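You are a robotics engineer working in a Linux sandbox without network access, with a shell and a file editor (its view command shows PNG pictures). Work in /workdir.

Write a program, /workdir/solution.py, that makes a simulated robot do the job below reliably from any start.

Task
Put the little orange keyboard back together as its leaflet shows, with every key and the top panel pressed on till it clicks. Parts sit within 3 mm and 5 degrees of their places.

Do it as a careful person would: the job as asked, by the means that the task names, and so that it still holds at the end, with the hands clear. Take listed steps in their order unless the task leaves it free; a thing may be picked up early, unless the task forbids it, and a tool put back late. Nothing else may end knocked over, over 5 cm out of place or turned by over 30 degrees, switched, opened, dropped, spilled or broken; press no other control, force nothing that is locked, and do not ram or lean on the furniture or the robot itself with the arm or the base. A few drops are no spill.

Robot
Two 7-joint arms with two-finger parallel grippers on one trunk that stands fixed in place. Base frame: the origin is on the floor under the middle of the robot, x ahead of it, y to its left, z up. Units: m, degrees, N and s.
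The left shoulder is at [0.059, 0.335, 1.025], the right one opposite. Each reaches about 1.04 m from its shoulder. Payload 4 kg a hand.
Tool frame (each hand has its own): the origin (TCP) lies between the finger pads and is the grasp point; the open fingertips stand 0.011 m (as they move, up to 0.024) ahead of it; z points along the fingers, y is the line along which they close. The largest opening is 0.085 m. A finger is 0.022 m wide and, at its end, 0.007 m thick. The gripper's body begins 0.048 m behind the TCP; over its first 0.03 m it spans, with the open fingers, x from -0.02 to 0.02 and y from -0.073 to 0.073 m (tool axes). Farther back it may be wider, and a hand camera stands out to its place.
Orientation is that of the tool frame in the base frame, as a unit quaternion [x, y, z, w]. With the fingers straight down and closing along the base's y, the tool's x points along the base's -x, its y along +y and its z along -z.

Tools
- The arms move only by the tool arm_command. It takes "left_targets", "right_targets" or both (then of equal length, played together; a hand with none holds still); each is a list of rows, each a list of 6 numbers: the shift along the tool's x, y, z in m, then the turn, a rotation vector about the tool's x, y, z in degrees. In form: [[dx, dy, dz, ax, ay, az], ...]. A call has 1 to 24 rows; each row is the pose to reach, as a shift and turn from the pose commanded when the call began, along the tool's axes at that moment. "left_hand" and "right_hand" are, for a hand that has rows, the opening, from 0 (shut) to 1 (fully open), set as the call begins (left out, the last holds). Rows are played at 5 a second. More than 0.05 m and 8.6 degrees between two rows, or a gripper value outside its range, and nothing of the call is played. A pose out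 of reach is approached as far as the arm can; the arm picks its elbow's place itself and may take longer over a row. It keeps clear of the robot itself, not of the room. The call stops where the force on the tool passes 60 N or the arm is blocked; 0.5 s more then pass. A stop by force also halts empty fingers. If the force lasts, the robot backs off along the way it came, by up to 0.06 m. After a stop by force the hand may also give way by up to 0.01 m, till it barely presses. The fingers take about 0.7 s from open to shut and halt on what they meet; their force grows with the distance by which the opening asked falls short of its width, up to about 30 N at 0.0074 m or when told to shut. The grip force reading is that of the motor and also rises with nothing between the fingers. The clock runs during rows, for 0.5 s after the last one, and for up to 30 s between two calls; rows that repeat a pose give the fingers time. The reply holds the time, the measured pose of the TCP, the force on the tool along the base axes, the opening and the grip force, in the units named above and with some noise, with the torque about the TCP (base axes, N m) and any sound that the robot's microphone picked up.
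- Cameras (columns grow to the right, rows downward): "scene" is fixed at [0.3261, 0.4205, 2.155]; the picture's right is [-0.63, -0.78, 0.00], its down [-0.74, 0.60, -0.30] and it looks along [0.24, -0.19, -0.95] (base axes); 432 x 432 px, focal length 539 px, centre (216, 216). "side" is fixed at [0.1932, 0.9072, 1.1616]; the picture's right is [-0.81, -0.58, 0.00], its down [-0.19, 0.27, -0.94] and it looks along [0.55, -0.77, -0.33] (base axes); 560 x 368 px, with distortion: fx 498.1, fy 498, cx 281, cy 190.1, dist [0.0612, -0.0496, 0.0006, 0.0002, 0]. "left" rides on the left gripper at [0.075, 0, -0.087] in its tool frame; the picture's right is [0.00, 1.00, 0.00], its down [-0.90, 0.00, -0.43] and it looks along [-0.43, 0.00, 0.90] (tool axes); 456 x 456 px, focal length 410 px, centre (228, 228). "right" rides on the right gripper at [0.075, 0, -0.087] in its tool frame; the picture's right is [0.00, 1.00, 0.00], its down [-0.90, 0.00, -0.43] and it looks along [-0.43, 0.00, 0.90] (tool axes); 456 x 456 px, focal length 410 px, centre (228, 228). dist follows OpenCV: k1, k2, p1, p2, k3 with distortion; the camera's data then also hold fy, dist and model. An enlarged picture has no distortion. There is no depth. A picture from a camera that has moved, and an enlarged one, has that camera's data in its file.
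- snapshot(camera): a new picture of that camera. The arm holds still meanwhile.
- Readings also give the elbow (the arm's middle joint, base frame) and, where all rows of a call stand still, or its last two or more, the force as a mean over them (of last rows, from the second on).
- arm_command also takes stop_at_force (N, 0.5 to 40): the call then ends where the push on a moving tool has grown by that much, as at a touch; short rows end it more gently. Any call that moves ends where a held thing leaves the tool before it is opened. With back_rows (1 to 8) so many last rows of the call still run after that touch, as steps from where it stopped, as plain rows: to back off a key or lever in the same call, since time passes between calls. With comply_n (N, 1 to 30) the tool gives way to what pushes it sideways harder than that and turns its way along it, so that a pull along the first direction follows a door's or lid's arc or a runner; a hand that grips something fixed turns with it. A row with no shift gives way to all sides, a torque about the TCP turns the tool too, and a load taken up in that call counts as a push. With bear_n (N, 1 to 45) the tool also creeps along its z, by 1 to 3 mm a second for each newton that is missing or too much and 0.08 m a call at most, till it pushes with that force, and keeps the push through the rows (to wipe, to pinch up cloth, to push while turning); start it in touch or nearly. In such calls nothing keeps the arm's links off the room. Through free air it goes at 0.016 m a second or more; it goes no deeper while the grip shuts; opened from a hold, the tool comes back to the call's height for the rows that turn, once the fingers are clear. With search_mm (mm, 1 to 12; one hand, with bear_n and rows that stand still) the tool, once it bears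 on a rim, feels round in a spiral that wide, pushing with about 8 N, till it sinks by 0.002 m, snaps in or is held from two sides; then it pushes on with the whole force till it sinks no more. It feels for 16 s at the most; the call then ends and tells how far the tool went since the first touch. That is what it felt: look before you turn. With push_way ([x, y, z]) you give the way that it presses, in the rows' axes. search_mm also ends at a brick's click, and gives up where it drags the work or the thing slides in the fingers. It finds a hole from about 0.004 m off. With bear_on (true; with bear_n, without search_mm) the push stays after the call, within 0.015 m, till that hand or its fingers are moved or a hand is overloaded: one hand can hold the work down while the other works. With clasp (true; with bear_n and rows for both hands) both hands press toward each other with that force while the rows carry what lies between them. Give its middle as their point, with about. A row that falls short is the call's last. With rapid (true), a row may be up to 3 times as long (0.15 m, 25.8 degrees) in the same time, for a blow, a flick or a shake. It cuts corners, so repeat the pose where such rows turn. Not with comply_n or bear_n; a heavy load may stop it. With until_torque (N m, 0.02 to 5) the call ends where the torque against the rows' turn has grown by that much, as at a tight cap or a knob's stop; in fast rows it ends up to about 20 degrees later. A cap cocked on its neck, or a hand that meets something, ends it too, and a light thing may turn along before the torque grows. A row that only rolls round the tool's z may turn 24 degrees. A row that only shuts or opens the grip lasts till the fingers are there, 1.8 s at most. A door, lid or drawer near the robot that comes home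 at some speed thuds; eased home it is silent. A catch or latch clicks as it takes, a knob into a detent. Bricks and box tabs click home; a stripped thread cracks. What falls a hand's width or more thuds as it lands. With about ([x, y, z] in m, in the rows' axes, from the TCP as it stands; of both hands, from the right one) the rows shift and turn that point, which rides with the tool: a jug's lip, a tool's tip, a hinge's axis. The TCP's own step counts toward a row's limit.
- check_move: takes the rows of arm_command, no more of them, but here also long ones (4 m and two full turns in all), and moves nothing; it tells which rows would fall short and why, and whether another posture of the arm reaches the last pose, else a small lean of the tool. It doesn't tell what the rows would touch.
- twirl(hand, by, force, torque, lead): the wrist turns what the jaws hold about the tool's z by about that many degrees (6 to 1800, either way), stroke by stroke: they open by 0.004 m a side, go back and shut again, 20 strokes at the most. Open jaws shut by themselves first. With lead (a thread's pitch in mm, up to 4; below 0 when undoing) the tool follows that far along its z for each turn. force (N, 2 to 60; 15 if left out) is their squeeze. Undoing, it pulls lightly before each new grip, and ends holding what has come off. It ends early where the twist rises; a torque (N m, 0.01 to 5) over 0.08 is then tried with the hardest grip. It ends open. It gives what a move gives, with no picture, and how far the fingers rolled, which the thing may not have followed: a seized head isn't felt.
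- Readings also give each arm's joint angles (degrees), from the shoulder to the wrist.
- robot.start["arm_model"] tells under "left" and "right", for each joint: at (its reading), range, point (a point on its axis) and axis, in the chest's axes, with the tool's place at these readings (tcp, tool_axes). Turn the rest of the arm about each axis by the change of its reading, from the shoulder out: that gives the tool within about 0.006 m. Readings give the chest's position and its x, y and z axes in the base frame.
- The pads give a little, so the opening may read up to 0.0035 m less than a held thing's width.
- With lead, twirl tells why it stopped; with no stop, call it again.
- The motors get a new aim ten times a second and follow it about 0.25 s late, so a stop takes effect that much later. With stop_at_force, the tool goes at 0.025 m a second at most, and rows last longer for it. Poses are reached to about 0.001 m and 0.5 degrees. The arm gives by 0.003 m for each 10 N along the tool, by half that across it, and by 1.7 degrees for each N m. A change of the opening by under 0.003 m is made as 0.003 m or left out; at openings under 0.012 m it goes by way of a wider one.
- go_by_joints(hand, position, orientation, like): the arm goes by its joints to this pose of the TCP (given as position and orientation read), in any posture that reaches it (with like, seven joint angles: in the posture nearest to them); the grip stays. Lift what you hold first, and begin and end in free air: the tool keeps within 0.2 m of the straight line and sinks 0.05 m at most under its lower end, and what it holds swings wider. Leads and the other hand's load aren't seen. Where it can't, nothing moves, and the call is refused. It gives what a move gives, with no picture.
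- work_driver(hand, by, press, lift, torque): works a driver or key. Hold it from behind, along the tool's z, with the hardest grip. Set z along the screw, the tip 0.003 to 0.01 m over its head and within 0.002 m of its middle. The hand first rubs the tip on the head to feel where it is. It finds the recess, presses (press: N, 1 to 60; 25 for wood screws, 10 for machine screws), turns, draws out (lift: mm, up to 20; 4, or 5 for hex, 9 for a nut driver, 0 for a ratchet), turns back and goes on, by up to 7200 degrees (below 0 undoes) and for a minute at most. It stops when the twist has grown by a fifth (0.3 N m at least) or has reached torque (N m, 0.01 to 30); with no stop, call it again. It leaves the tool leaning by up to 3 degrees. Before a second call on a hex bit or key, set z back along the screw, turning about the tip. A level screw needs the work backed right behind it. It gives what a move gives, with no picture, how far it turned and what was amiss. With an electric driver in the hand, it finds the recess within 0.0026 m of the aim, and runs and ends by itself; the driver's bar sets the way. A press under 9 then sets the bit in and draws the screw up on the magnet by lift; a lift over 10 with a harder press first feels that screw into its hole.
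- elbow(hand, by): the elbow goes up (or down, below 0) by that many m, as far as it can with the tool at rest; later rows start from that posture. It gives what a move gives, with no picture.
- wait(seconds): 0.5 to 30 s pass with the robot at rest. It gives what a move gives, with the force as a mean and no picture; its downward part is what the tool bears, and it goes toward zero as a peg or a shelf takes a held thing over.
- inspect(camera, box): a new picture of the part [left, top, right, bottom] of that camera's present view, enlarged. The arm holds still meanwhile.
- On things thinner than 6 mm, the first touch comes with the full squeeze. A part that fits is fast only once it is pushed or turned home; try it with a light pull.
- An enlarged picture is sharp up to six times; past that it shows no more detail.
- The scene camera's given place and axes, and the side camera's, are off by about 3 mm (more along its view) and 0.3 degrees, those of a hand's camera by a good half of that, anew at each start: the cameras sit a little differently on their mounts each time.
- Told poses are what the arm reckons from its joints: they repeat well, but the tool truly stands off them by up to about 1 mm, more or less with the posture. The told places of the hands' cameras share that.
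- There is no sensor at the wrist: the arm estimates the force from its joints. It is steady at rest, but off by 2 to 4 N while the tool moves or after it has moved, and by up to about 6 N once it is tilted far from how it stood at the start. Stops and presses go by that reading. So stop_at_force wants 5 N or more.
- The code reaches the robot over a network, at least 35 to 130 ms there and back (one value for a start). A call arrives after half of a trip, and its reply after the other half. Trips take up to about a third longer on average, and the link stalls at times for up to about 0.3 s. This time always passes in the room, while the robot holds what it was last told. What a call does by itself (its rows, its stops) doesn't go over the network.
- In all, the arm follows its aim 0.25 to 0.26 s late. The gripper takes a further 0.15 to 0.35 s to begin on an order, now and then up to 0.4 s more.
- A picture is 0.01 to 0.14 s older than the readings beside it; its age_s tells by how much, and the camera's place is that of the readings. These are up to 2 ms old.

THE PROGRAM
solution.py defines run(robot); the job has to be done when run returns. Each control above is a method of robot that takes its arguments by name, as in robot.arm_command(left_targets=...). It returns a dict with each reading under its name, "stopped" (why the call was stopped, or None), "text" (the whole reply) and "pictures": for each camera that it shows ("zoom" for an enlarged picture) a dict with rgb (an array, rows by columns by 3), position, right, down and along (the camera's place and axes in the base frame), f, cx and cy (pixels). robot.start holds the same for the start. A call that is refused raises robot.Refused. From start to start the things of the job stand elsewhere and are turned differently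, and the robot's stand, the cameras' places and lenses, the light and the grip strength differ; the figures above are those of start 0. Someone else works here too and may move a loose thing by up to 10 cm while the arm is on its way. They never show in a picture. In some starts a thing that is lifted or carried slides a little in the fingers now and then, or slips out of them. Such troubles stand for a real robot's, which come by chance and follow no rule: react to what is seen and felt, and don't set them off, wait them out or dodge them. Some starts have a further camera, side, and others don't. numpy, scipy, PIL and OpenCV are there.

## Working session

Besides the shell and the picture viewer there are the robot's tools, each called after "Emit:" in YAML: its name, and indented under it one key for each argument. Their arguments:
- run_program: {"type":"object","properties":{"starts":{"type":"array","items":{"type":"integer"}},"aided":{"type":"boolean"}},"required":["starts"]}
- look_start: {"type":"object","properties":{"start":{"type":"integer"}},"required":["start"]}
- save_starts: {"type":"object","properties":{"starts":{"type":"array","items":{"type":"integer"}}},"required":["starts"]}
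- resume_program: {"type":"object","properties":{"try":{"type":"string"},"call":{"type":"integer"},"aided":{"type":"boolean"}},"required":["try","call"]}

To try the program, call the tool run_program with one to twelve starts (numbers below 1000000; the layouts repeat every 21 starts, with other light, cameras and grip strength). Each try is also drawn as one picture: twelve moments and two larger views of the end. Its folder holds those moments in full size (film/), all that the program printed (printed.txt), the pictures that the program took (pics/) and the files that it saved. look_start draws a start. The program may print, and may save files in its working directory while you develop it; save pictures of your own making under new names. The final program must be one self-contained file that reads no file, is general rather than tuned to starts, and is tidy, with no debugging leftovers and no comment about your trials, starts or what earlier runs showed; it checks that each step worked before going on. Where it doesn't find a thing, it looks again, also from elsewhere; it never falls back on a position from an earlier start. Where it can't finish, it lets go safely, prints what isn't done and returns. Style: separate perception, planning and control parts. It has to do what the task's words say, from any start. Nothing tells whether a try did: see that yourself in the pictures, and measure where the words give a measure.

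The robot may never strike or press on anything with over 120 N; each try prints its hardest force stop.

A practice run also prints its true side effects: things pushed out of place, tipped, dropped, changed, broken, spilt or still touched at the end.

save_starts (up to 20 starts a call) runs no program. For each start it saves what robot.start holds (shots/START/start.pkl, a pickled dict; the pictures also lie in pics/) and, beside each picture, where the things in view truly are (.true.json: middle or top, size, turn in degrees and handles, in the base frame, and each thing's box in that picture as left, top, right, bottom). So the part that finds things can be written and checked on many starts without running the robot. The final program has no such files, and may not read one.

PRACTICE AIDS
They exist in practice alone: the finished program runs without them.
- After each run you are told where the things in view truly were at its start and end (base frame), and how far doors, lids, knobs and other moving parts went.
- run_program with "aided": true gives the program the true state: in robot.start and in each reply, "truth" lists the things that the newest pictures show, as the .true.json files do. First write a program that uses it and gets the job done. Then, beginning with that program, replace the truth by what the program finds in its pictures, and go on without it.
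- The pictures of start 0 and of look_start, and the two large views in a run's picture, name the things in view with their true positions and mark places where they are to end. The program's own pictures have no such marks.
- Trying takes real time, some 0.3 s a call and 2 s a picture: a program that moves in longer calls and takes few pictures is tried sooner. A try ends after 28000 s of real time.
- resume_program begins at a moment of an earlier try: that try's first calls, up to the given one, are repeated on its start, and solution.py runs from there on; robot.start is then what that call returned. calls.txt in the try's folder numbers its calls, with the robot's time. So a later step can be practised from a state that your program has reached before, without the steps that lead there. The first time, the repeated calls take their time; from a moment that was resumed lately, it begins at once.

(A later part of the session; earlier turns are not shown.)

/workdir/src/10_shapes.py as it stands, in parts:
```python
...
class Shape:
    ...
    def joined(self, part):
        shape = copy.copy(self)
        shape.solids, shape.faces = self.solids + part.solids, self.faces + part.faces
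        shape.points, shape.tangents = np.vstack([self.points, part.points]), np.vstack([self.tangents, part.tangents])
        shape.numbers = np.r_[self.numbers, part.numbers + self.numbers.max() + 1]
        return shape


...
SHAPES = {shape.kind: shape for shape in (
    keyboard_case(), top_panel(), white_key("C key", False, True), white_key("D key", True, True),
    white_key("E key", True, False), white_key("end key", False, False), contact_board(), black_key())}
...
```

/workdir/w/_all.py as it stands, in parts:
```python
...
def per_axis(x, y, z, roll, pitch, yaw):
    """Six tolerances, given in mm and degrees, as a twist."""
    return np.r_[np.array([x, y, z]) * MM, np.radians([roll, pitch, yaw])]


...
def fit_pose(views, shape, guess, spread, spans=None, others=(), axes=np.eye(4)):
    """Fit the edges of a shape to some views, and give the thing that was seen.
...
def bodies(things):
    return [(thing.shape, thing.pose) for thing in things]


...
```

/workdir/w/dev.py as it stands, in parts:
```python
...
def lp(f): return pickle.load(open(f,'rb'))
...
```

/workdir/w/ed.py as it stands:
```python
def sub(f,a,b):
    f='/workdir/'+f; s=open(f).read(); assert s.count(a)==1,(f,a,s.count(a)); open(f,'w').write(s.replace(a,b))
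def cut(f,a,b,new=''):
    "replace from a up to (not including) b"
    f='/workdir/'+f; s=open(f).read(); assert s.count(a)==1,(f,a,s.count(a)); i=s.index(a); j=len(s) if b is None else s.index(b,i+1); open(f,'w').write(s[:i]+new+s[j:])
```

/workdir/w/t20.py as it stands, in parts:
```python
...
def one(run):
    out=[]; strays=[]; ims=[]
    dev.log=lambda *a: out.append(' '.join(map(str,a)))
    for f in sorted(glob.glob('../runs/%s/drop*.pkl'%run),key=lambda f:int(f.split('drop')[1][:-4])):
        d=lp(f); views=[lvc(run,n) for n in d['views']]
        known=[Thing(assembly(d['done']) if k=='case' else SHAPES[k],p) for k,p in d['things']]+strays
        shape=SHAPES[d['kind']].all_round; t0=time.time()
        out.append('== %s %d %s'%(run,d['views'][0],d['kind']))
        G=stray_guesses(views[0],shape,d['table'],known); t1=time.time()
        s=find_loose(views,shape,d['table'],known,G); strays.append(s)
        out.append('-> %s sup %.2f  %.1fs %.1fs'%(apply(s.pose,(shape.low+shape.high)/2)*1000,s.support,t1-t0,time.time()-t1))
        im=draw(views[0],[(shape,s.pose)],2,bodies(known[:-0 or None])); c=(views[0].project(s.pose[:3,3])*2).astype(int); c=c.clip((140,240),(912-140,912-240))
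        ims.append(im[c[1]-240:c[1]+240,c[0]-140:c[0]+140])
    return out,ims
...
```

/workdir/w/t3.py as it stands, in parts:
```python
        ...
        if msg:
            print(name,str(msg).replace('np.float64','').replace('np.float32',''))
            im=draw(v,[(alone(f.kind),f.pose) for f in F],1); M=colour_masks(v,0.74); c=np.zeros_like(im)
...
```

View /workdir/w/a.png

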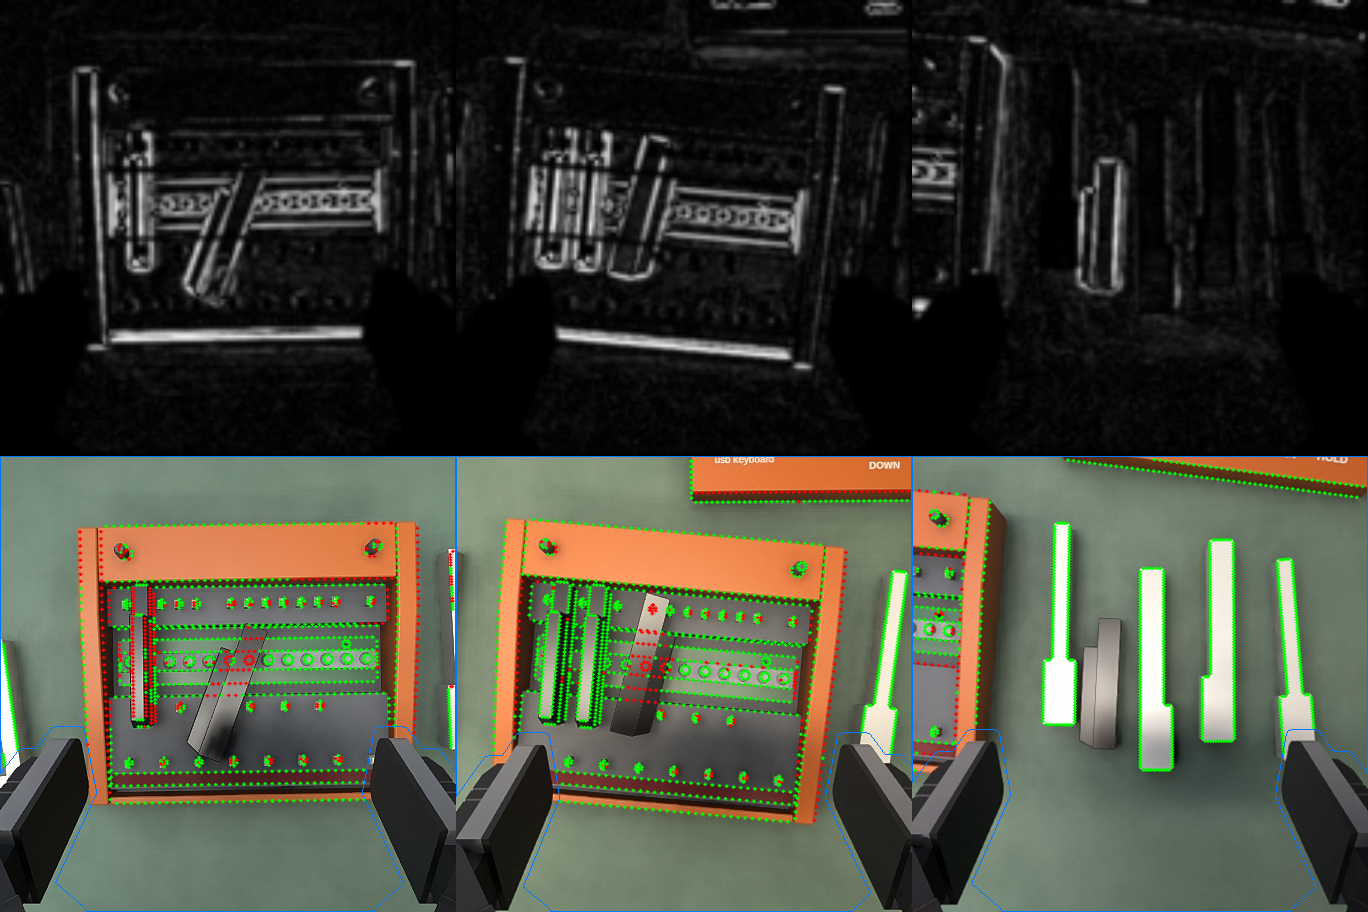

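```bash
cd /workdir && cat > /tmp/e.py <<'EOF'
import sys,re; sys.path.insert(0,'/workdir/w')
from ed import *
F='src/10_shapes.py'
sub(F,'''        shape.numbers = np.r_[self.numbers, part.numbers + self.numbers.max() + 1]
''','''        shape.numbers, shape.all_round = np.r_[self.numbers, part.numbers + self.numbers.max() + 1], shape
''')
sub('w/t20.py','''        shape=SHAPES''','''        if len({lp('../runs/%s/v%03d.pkl'%(run,n))['hand'] for n in d['views']})>1:
            h=[lp('../runs/%s/v%03d.pkl'%(run,n))['hand'] for n in d['views']]; out.append('hands %s'%h); views=[v for v,x in zip(views,h) if x==max(h,key=h.count)]
        for t in known:
            s=fit_pose(views,t.shape,t.pose,per_axis(5,5,2,.4,.4,3),per_axis(6,6,0,0,0,4),bodies(o for o in known if o is not t))
            if s.share_in_view>0.3 and s.support>0.6: t.pose=s.pose
        shape=SHAPES''')
EOF
python3 /tmp/e.py; cd w; rm -f a.png; OMP_NUM_THREADS=1 OPENBLAS_NUM_THREADS=1 timeout 400 python3 t20.py 028_start1 028_start10 028_start12 028_start6 | sed 's/np.float64//g; s/(\([-0-9.]*\))/\1/g'
```

```text
hands ['right', 'left', 'left']
== 028_start1 26 black key
guesses [0.25 0.22 0.2  0.19 0.19 0.18]
first [(0.5, 0, -165), (0.52, 2, -111), (0.49, 0, -75), (0.47, -4, -4), (0.86, 43, 43), (0.86, 48, 48)]
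second [(0.71, 27, 27, 90, 159), (0.72, 28, 28, 90, 159), (0.86, 43, 43, -90, -21), (0.86, 48, 48, -90, -21), (0.86, 48, 48, -90, -21), (0.86, 48, 48, -90, -21)]
-> [698.45  95.28 765.93] sup 0.86  3.3s 5.0s
== 028_start1 32 black key
guesses [0.3  0.28 0.24 0.22 0.2  0.2 ]
first [(0.71, 35, -146), (0.55, 9, -129), (0.83, 56, -105), (0.6, 20, -40), (0.57, 12, 12), (0.66, 37, 37)]
second [(0.65, 29, 29, -92, -179), (0.67, 30, 30, 92, 1), (0.66, 37, 37, 1, -178), (0.7, 45, 45, 1, -178), (0.76, 63, 63, 1, -177), (0.88, 91, 91, -1, 2)]
-> [ 697.76 -141.63  754.64] sup 0.88  3.5s 7.6s
== 028_start1 41 D key
guesses [0.24 0.2  0.16 0.16 0.15 0.15]
first [(0.3, -13, -1019), (0.41, -11, -427), (0.33, -24, -203), (0.69, 27, -68), (0.54, 7, 7), (0.95, 103, 103)]
second [(0.55, 10, -18, -90, -179), (0.54, 7, 7, 1, -179), (0.54, 7, 7, 1, -179), (0.75, 73, 73, 180, 2), (0.95, 103, 103, 0, 2), (0.95, 104, 104, 0, 2)]
-> [710.67 -22.43 781.79] sup 0.95  3.6s 8.4s
== 028_start1 47 E key
guesses [0.43 0.34 0.28 0.27 0.24 0.23]
first [(0.42, -17, -37), (0.49, -1, -6), (0.53, 6, 6), (0.7, 29, 10), (0.56, 11, 11), (0.94, 69, 69)]
second [(0.68, 27, 7, 0, 173), (0.7, 29, 10, 0, 173), (0.56, 11, 11, 90, 173), (0.56, 12, 12, 90, 173), (0.93, 68, 68, 0, -7), (0.94, 69, 69, 0, -7)]
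-> [696.58 213.04 748.  ] sup 0.94  3.7s 8.7s
== 028_start10 34 black key
guesses [0.23 0.23 0.22 0.22 0.2  0.19]
first [(0.88, 7, -355), (0.55, 8, -40), (0.76, 15, -27), (0.62, 18, -23), (0.64, 24, 24), (0.93, 80, 80)]
second [(0.61, 20, 20, -99, -95), (0.64, 24, 24, 179, 84), (0.62, 27, 27, 52, -16), (0.74, 47, 47, -95, 164), (0.9, 73, 73, 96, -16), (0.93, 80, 80, 95, -16)]
-> [699.76  94.55 770.61] sup 0.93  3.5s 7.6s
== 028_start10 40 black key
guesses [0.22 0.21 0.2  0.2  0.19 0.19]
first [(0.42, -16, -388), (0.44, -12, -334), (0.58, 13, -78), (0.31, -41, -45), (0.34, -34, -34), (0.51, 2, 2)]
second [(0.6, 23, 23, -48, 168), (0.66, 25, 25, 179, 168), (0.67, 26, 26, -179, -12), (0.64, 30, 30, 47, -12), (0.75, 45, 45, 134, 168), (0.92, 75, 75, -134, -12)]
-> [678.32 -49.14 753.03] sup 0.92  3.4s 7.1s
== 028_start10 49 E key
guesses [0.36 0.34 0.24 0.24 0.22 0.19]
first [(0.36, -35, -35), (0.44, -10, -10), (0.57, 12, 12), (0.86, 68, 27), (0.86, 71, 31), (0.69, 35, 35)]
second [(0.7, 33, 33, 0, -9), (0.69, 35, 35, -1, 171), (0.73, 53, 53, 90, -9), (0.73, 54, 54, 91, -9), (0.89, 68, 68, -90, -9), (0.9, 70, 70, -90, -9)]
-> [664.49 238.2  750.63] sup 0.90  3.6s 8.4s
== 028_start10 55 E key
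guesses [0.28 0.27 0.24 0.23 0.21 0.2 ]
first [(0.41, -14, -98), (0.69, 30, -90), (0.87, 37, -30), (0.9, 37, -30), (0.55, 9, 9), (0.69, 39, 34)]
second [(0.63, 22, 22, 0, 175), (0.69, 39, 34, 90, -5), (0.67, 34, 34, 90, -5), (0.75, 50, 45, 92, -5), (0.83, 61, 61, -90, -5), (0.84, 62, 62, -90, -5)]
-> [706.74 -93.   750.19] sup 0.84  3.6s 8.1s
== 028_start12 35 black key
guesses [0.3  0.25 0.23 0.2  0.19 0.19]
first [(0.43, -17, -277), (0.52, 4, -266), (0.76, 45, -257), (0.38, -20, -180), (0.43, -13, -13), (0.93, 77, 77)]
second [(0.46, -8, -8, 82, -2), (0.68, 34, 34, 91, 177), (0.72, 39, 39, 91, 177), (0.91, 74, 74, -90, -3), (0.93, 77, 77, -90, -3), (0.93, 77, 77, -90, -3)]
-> [681.9  -89.14 745.78] sup 0.93  3.3s 7.7s
== 028_start12 41 C key
guesses [0.28 0.26 0.2  0.19 0.17 0.16]
first [(0.42, -8, -106), (0.47, -4, -105), (0.43, -14, -96), (0.59, 15, -62), (0.52, 3, 3), (0.95, 78, 78)]
second [(0.56, 9, 9, 38, -5), (0.63, 23, 23, -1, 175), (0.65, 26, 26, -1, 175), (0.95, 78, 78, 0, -5), (0.95, 84, 84, 1, -5), (0.95, 84, 84, 0, -5)]
-> [693.82 -10.36 779.57] sup 0.95  3.5s 8.9s
== 028_start12 47 D key
guesses [0.49 0.38 0.37 0.25 0.25 0.24]
first [(0.69, 30, -90), (0.37, -30, -86), (0.46, -6, -16), (0.53, 7, 7), (0.8, 47, 45), (0.84, 69, 69)]
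second [(0.72, 38, 38, -92, -8), (0.8, 47, 45, -80, -9), (0.82, 50, 50, 88, -8), (0.84, 69, 69, 1, -15), (0.84, 70, 70, 3, -15), (0.88, 102, 102, -177, -15)]
-> [733.88 -60.7  748.65] sup 0.88  4.2s 8.5s
== 028_start6 39 black key
guesses [0.22 0.22 0.21 0.2  0.19 0.18]
first [(0.0, 0, -729), (0.75, 11, -417), (0.95, 11, -352), (0.51, 2, -80), (0.76, 17, -56), (0.92, 75, 75)]
second [(0.57, 10, 10, 176, 178), (0.56, 11, 11, -143, -4), (0.58, 17, 17, -59, -2), (0.76, 46, 46, 88, 178), (0.91, 73, 73, -89, -2), (0.92, 75, 75, -88, -2)]
-> [684.4   49.93 779.72] sup 0.92  3.1s 5.7s
== 028_start6 45 black key
guesses [0.3  0.24 0.23 0.19 0.18 0.17]
first [(0.5, -1, -322), (0.75, 38, -285), (0.39, -18, -216), (0.38, -22, -151), (0.47, -6, -134), (0.91, 80, 80)]
second [(0.3, -40, -40, 96, 2), (0.39, -22, -22, -89, -178), (0.45, -10, -10, 90, 1), (0.74, 48, 48, 88, -179), (0.91, 79, 79, -88, 1), (0.91, 80, 80, -88, 1)]
-> [ 721.4  -139.24  746.58] sup 0.91  3.1s 8.2s
== 028_start6 51 D key
guesses [0.2  0.14 0.14 0.13 0.13 0.13]
first [(0.29, -31, -210), (0.3, -23, -200), (0.84, 7, -178), (0.31, -28, -120), (0.29, -30, -110), (0.88, 80, 80)]
second [(0.58, 19, -17, -82, -3), (0.47, -8, -8, -87, 175), (0.49, -2, -2, 51, -3), (0.7, 58, 58, 179, -3), (0.88, 80, 80, -1, -3), (0.88, 87, 87, -1, -3)]
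-> [686.2  198.26 781.24] sup 0.88  3.9s 8.3s
== 028_start6 57 E key
guesses [0.27 0.26 0.25 0.21 0.2  0.19]
first [(0.52, 3, -22), (0.54, 7, 7), (0.65, 30, 30), (0.66, 32, 32), (0.95, 90, 90), (0.95, 91, 91)]
second [(0.66, 35, 35, 90, 175), (0.67, 35, 35, 90, 175), (0.95, 90, 90, 0, -5), (0.95, 90, 90, 0, -5), (0.95, 90, 90, 0, -5), (0.95, 91, 91, 0, -5)]
-> [559.13 160.07 761.85] sup 0.95  3.9s 8.7s
== 028_start6 63 E key
guesses [0.35 0.26 0.21 0.19 0.18 0.18]
first [(0.7, 32, -30), (0.48, -5, -5), (0.62, 22, 22), (0.64, 25, 25), (0.9, 64, 64), (0.91, 68, 68)]
second [(0.64, 25, 25, -1, 167), (0.64, 26, 26, -1, 167), (0.9, 64, 64, 1, -13), (0.91, 68, 68, 1, -13), (0.91, 68, 68, 1, -13), (0.92, 69, 69, 1, -13)]
-> [690.08 -69.98 765.36] sup 0.92  3.6s 8.3s
```

View /workdir/w/a.png

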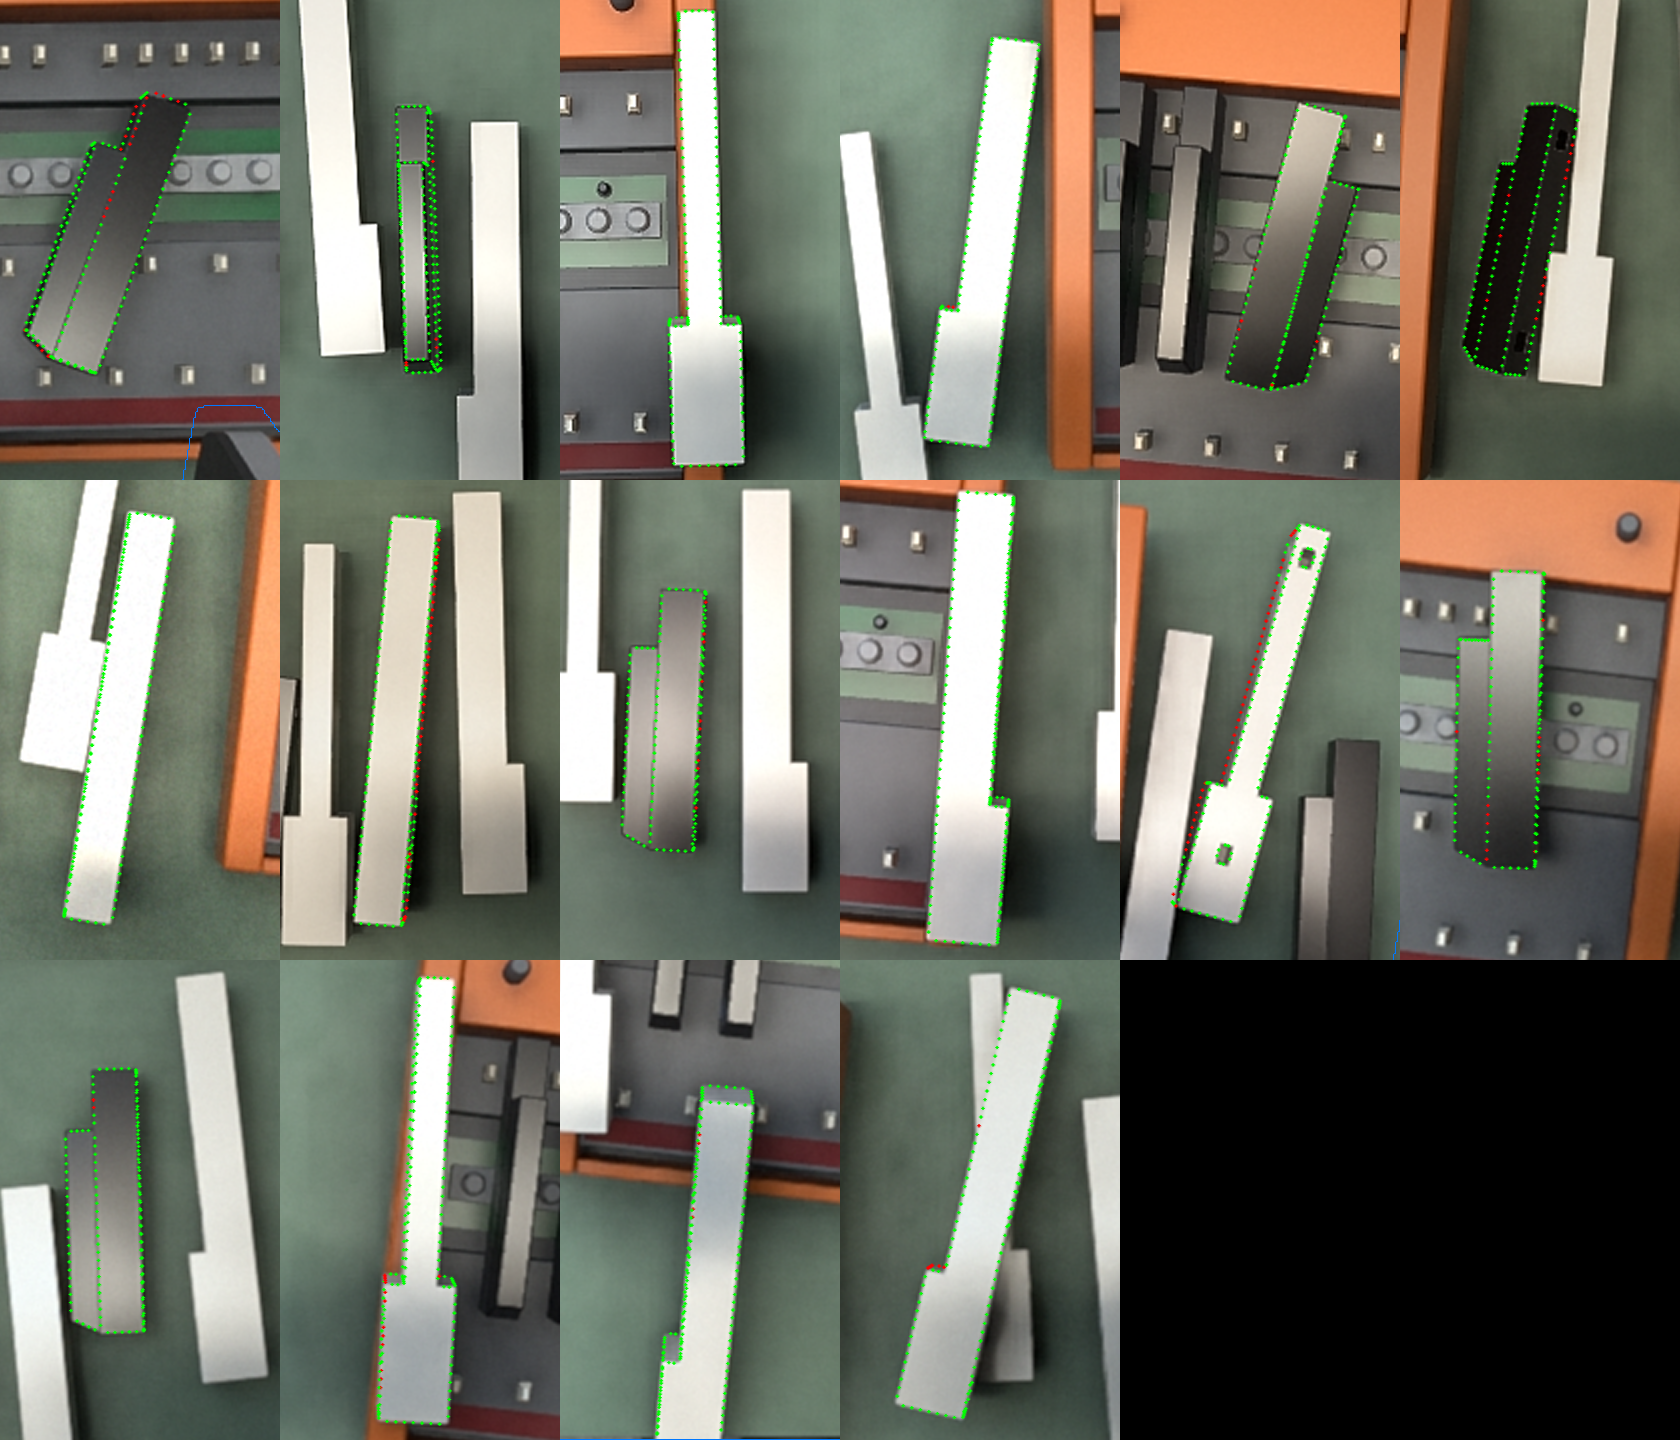

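```bash
cd /workdir && sed -n 7,22p runs/027_start12/log.txt | cut -c1-200; grep -n 'TROUBLE no black' -B8 -A6 runs/027_start4/log.txt | cut -c1-200; cat w/t5.py | head -30
```

```text
      ! 65.800 None stopped in row 3 (right hand): the force on the tool changed by as muc []
table right 740.193 738.238 [ 0.62 -0.08  0.77]
take board [884.4  349.18 740.19] -88.604 left cost 2.000 skew -40 [-20.    0.    3.2] room 16.519
   again 7 board ('board', array([-0.82, -1.67, -0.6 , -0.01,  0.01,  0.01]), np.float64(0.98))
   between 8 True [ 0.31 -0.31 -0.43 -0.13  0.08 -0.11] [ 0.16 -0.23 -0.36 -0.04  0.02 -0.03] 0.952
   gripped 9 [-2.18  2.04 -6.96 -0.   -0.01  1.22] 0.105
stray 10 board [882.72 349.96 740.19] []
TROUBLE the grip on the board failed
take board [889.17 351.3  739.42] 64.991 left cost 0.500 skew -10 [-20.    0.    3.2] room 16.056
   again 11 board ('board', array([ 0.37,  0.1 ,  0.14,  0.  , -0.05, -0.06]), np.float64(0.97))
   between 12 True [-0.4   0.12 -0.58 -0.   -0.22  0.08] [-0.15  0.1  -0.07 -0.   -0.1   0.14] 0.976
   gripped 13 [ 1.24 -0.05 -0.09  0.07 -0.16 -0.35] 0.951
   held 14 [-0.02  0.03  0.    0.   -0.    0.06] 0.961
   case 14 [-0.59 -0.21 -0.74 -0.05  0.32 -0.04] 0.948
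   rel [-1.15 -0.67 51.05  0.56  0.37 -0.08]
   held 15 [ 0.02 -0.01  0.    0.   -0.    0.02] 1.000
118-      ! 252.200 None stopped in row 1 (right hand): the force on the tool changed by as muc []
119-   touch True [ 0.16 -0.3   1.36]
120-     press 14 [-0.5  0.8  6.8] [690.91  59.67 786.79]
121-      ! 254.600 snap None []
122-     press 24 [-0.3 -0.2 11.5] [691.18  59.53 785.91]
123-   pressed 0 1 [ 0.16 -0.4   0.26]
124-   case 48 [-0.65 -0.81  0.21 -0.01  0.05  0.02] 0.910
125-   at place 48 [-0.31  0.2   0.3   0.03  0.49  0.16] 0.970
126:TROUBLE no black key can be taken
127-take black key [ 753.03 -308.54  739.91] -5.779 right cost 0.000 skew 0 [-20.   0.  14.] room 20.000
128-   again 50 black key ('black key', array([-0.01,  0.1 , -0.48,  0.03,  0.01, -0.21]), np.float64(0.96))
129-   between 51 True [-0.36 -0.17 -0.14  0.07  0.27  0.14] [ 0.25 -0.17  0.3  -0.26  0.06  0.16] 0.907
130-   gripped 52 [ 0.51  0.03 -0.34  0.04  0.04 -0.5 ] 0.934
131-   held 53 [ 0.   -0.01 -0.    0.    0.   -0.02] 0.974
132-   case 53 [ 0.42 -0.24 -0.22 -0.09 -0.    0.06] 0.918
from dev import *
NM={'keyboard case':'case','contact board':'board','black key':'black key','white key':'end key','top panel':'panel'}
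def bench_of(s):
    T=json.load(open(f'/workdir/shots/{s}/pics/000_scene.true.json'))['things']
    b=Bench(); b.table_z=0.74
    for x in T:
        k=NM[x['name']]; b.things.append(Thing(SHAPES[k],flat(*x['centre'][:2],0.74,x['yaw']+(180 if k=='board' else 90))))
    b.ground.distance[:]=0.05; b.ground.distance[:40]=0
    return b
if __name__=='__main__':
  for s in range(20):
    b=bench_of(s); t0=time.time(); out=[s,len(b.things)]
    th=[t for t in b.things if t.kind=='board'][0]; p=plan_pick(b,th,LEAFLET[0][1][0])
    out+=['board',th.pose[:2,3],p and (p.hand,p.grip.skew,p.grip.axes[0,3],round(p.room*1000,1))]
    b.replace(th); R=[]
    for t in b.things:
        if 'key' in t.kind:
            ps=[plan_pick(b,t,pl) for pl in (LEAFLET[1][1][::4] if t.kind=='black key' else white_places(0,7))]
            R.append(min(p.room if p else -1 for p in ps)*1000)
    out+=['keys',np.sort(R)[:3]]
    b.things=[t for t in b.things if 'key' not in t.kind]; pl=LEAFLET[-1][1][0]
    ok=any(hands_for(g,b.case.pose@pl,'panel') for g in grips('panel')); out+=['case',b.case.pose[0,3],round(yaw_of(b.case.pose)),ok]
    if not ok:
        d=plan_drag(b,b.case,lambda c:any(hands_for(g,c@pl,'panel',0.004) for g in grips('panel')),0.008); out+=[d and d[2][0]*1000]; b.case.pose=shift(*sum(d[2]))@b.case.pose
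    th=[t for t in b.things if t.kind=='panel'][0]
    def good(P):
        p=plan_pick(b,th,pl,P,0.02); return p is not None and p.room>2*ROOM
    d=plan_drag(b,th,good,0.02); out+=['panel',plan_pick(b,th,pl) is not None,d and (d[0],(np.array(d[2])[:,:2]*1000).round().tolist())]
    print(*out,'%.1fs'%(time.time()-t0))
```

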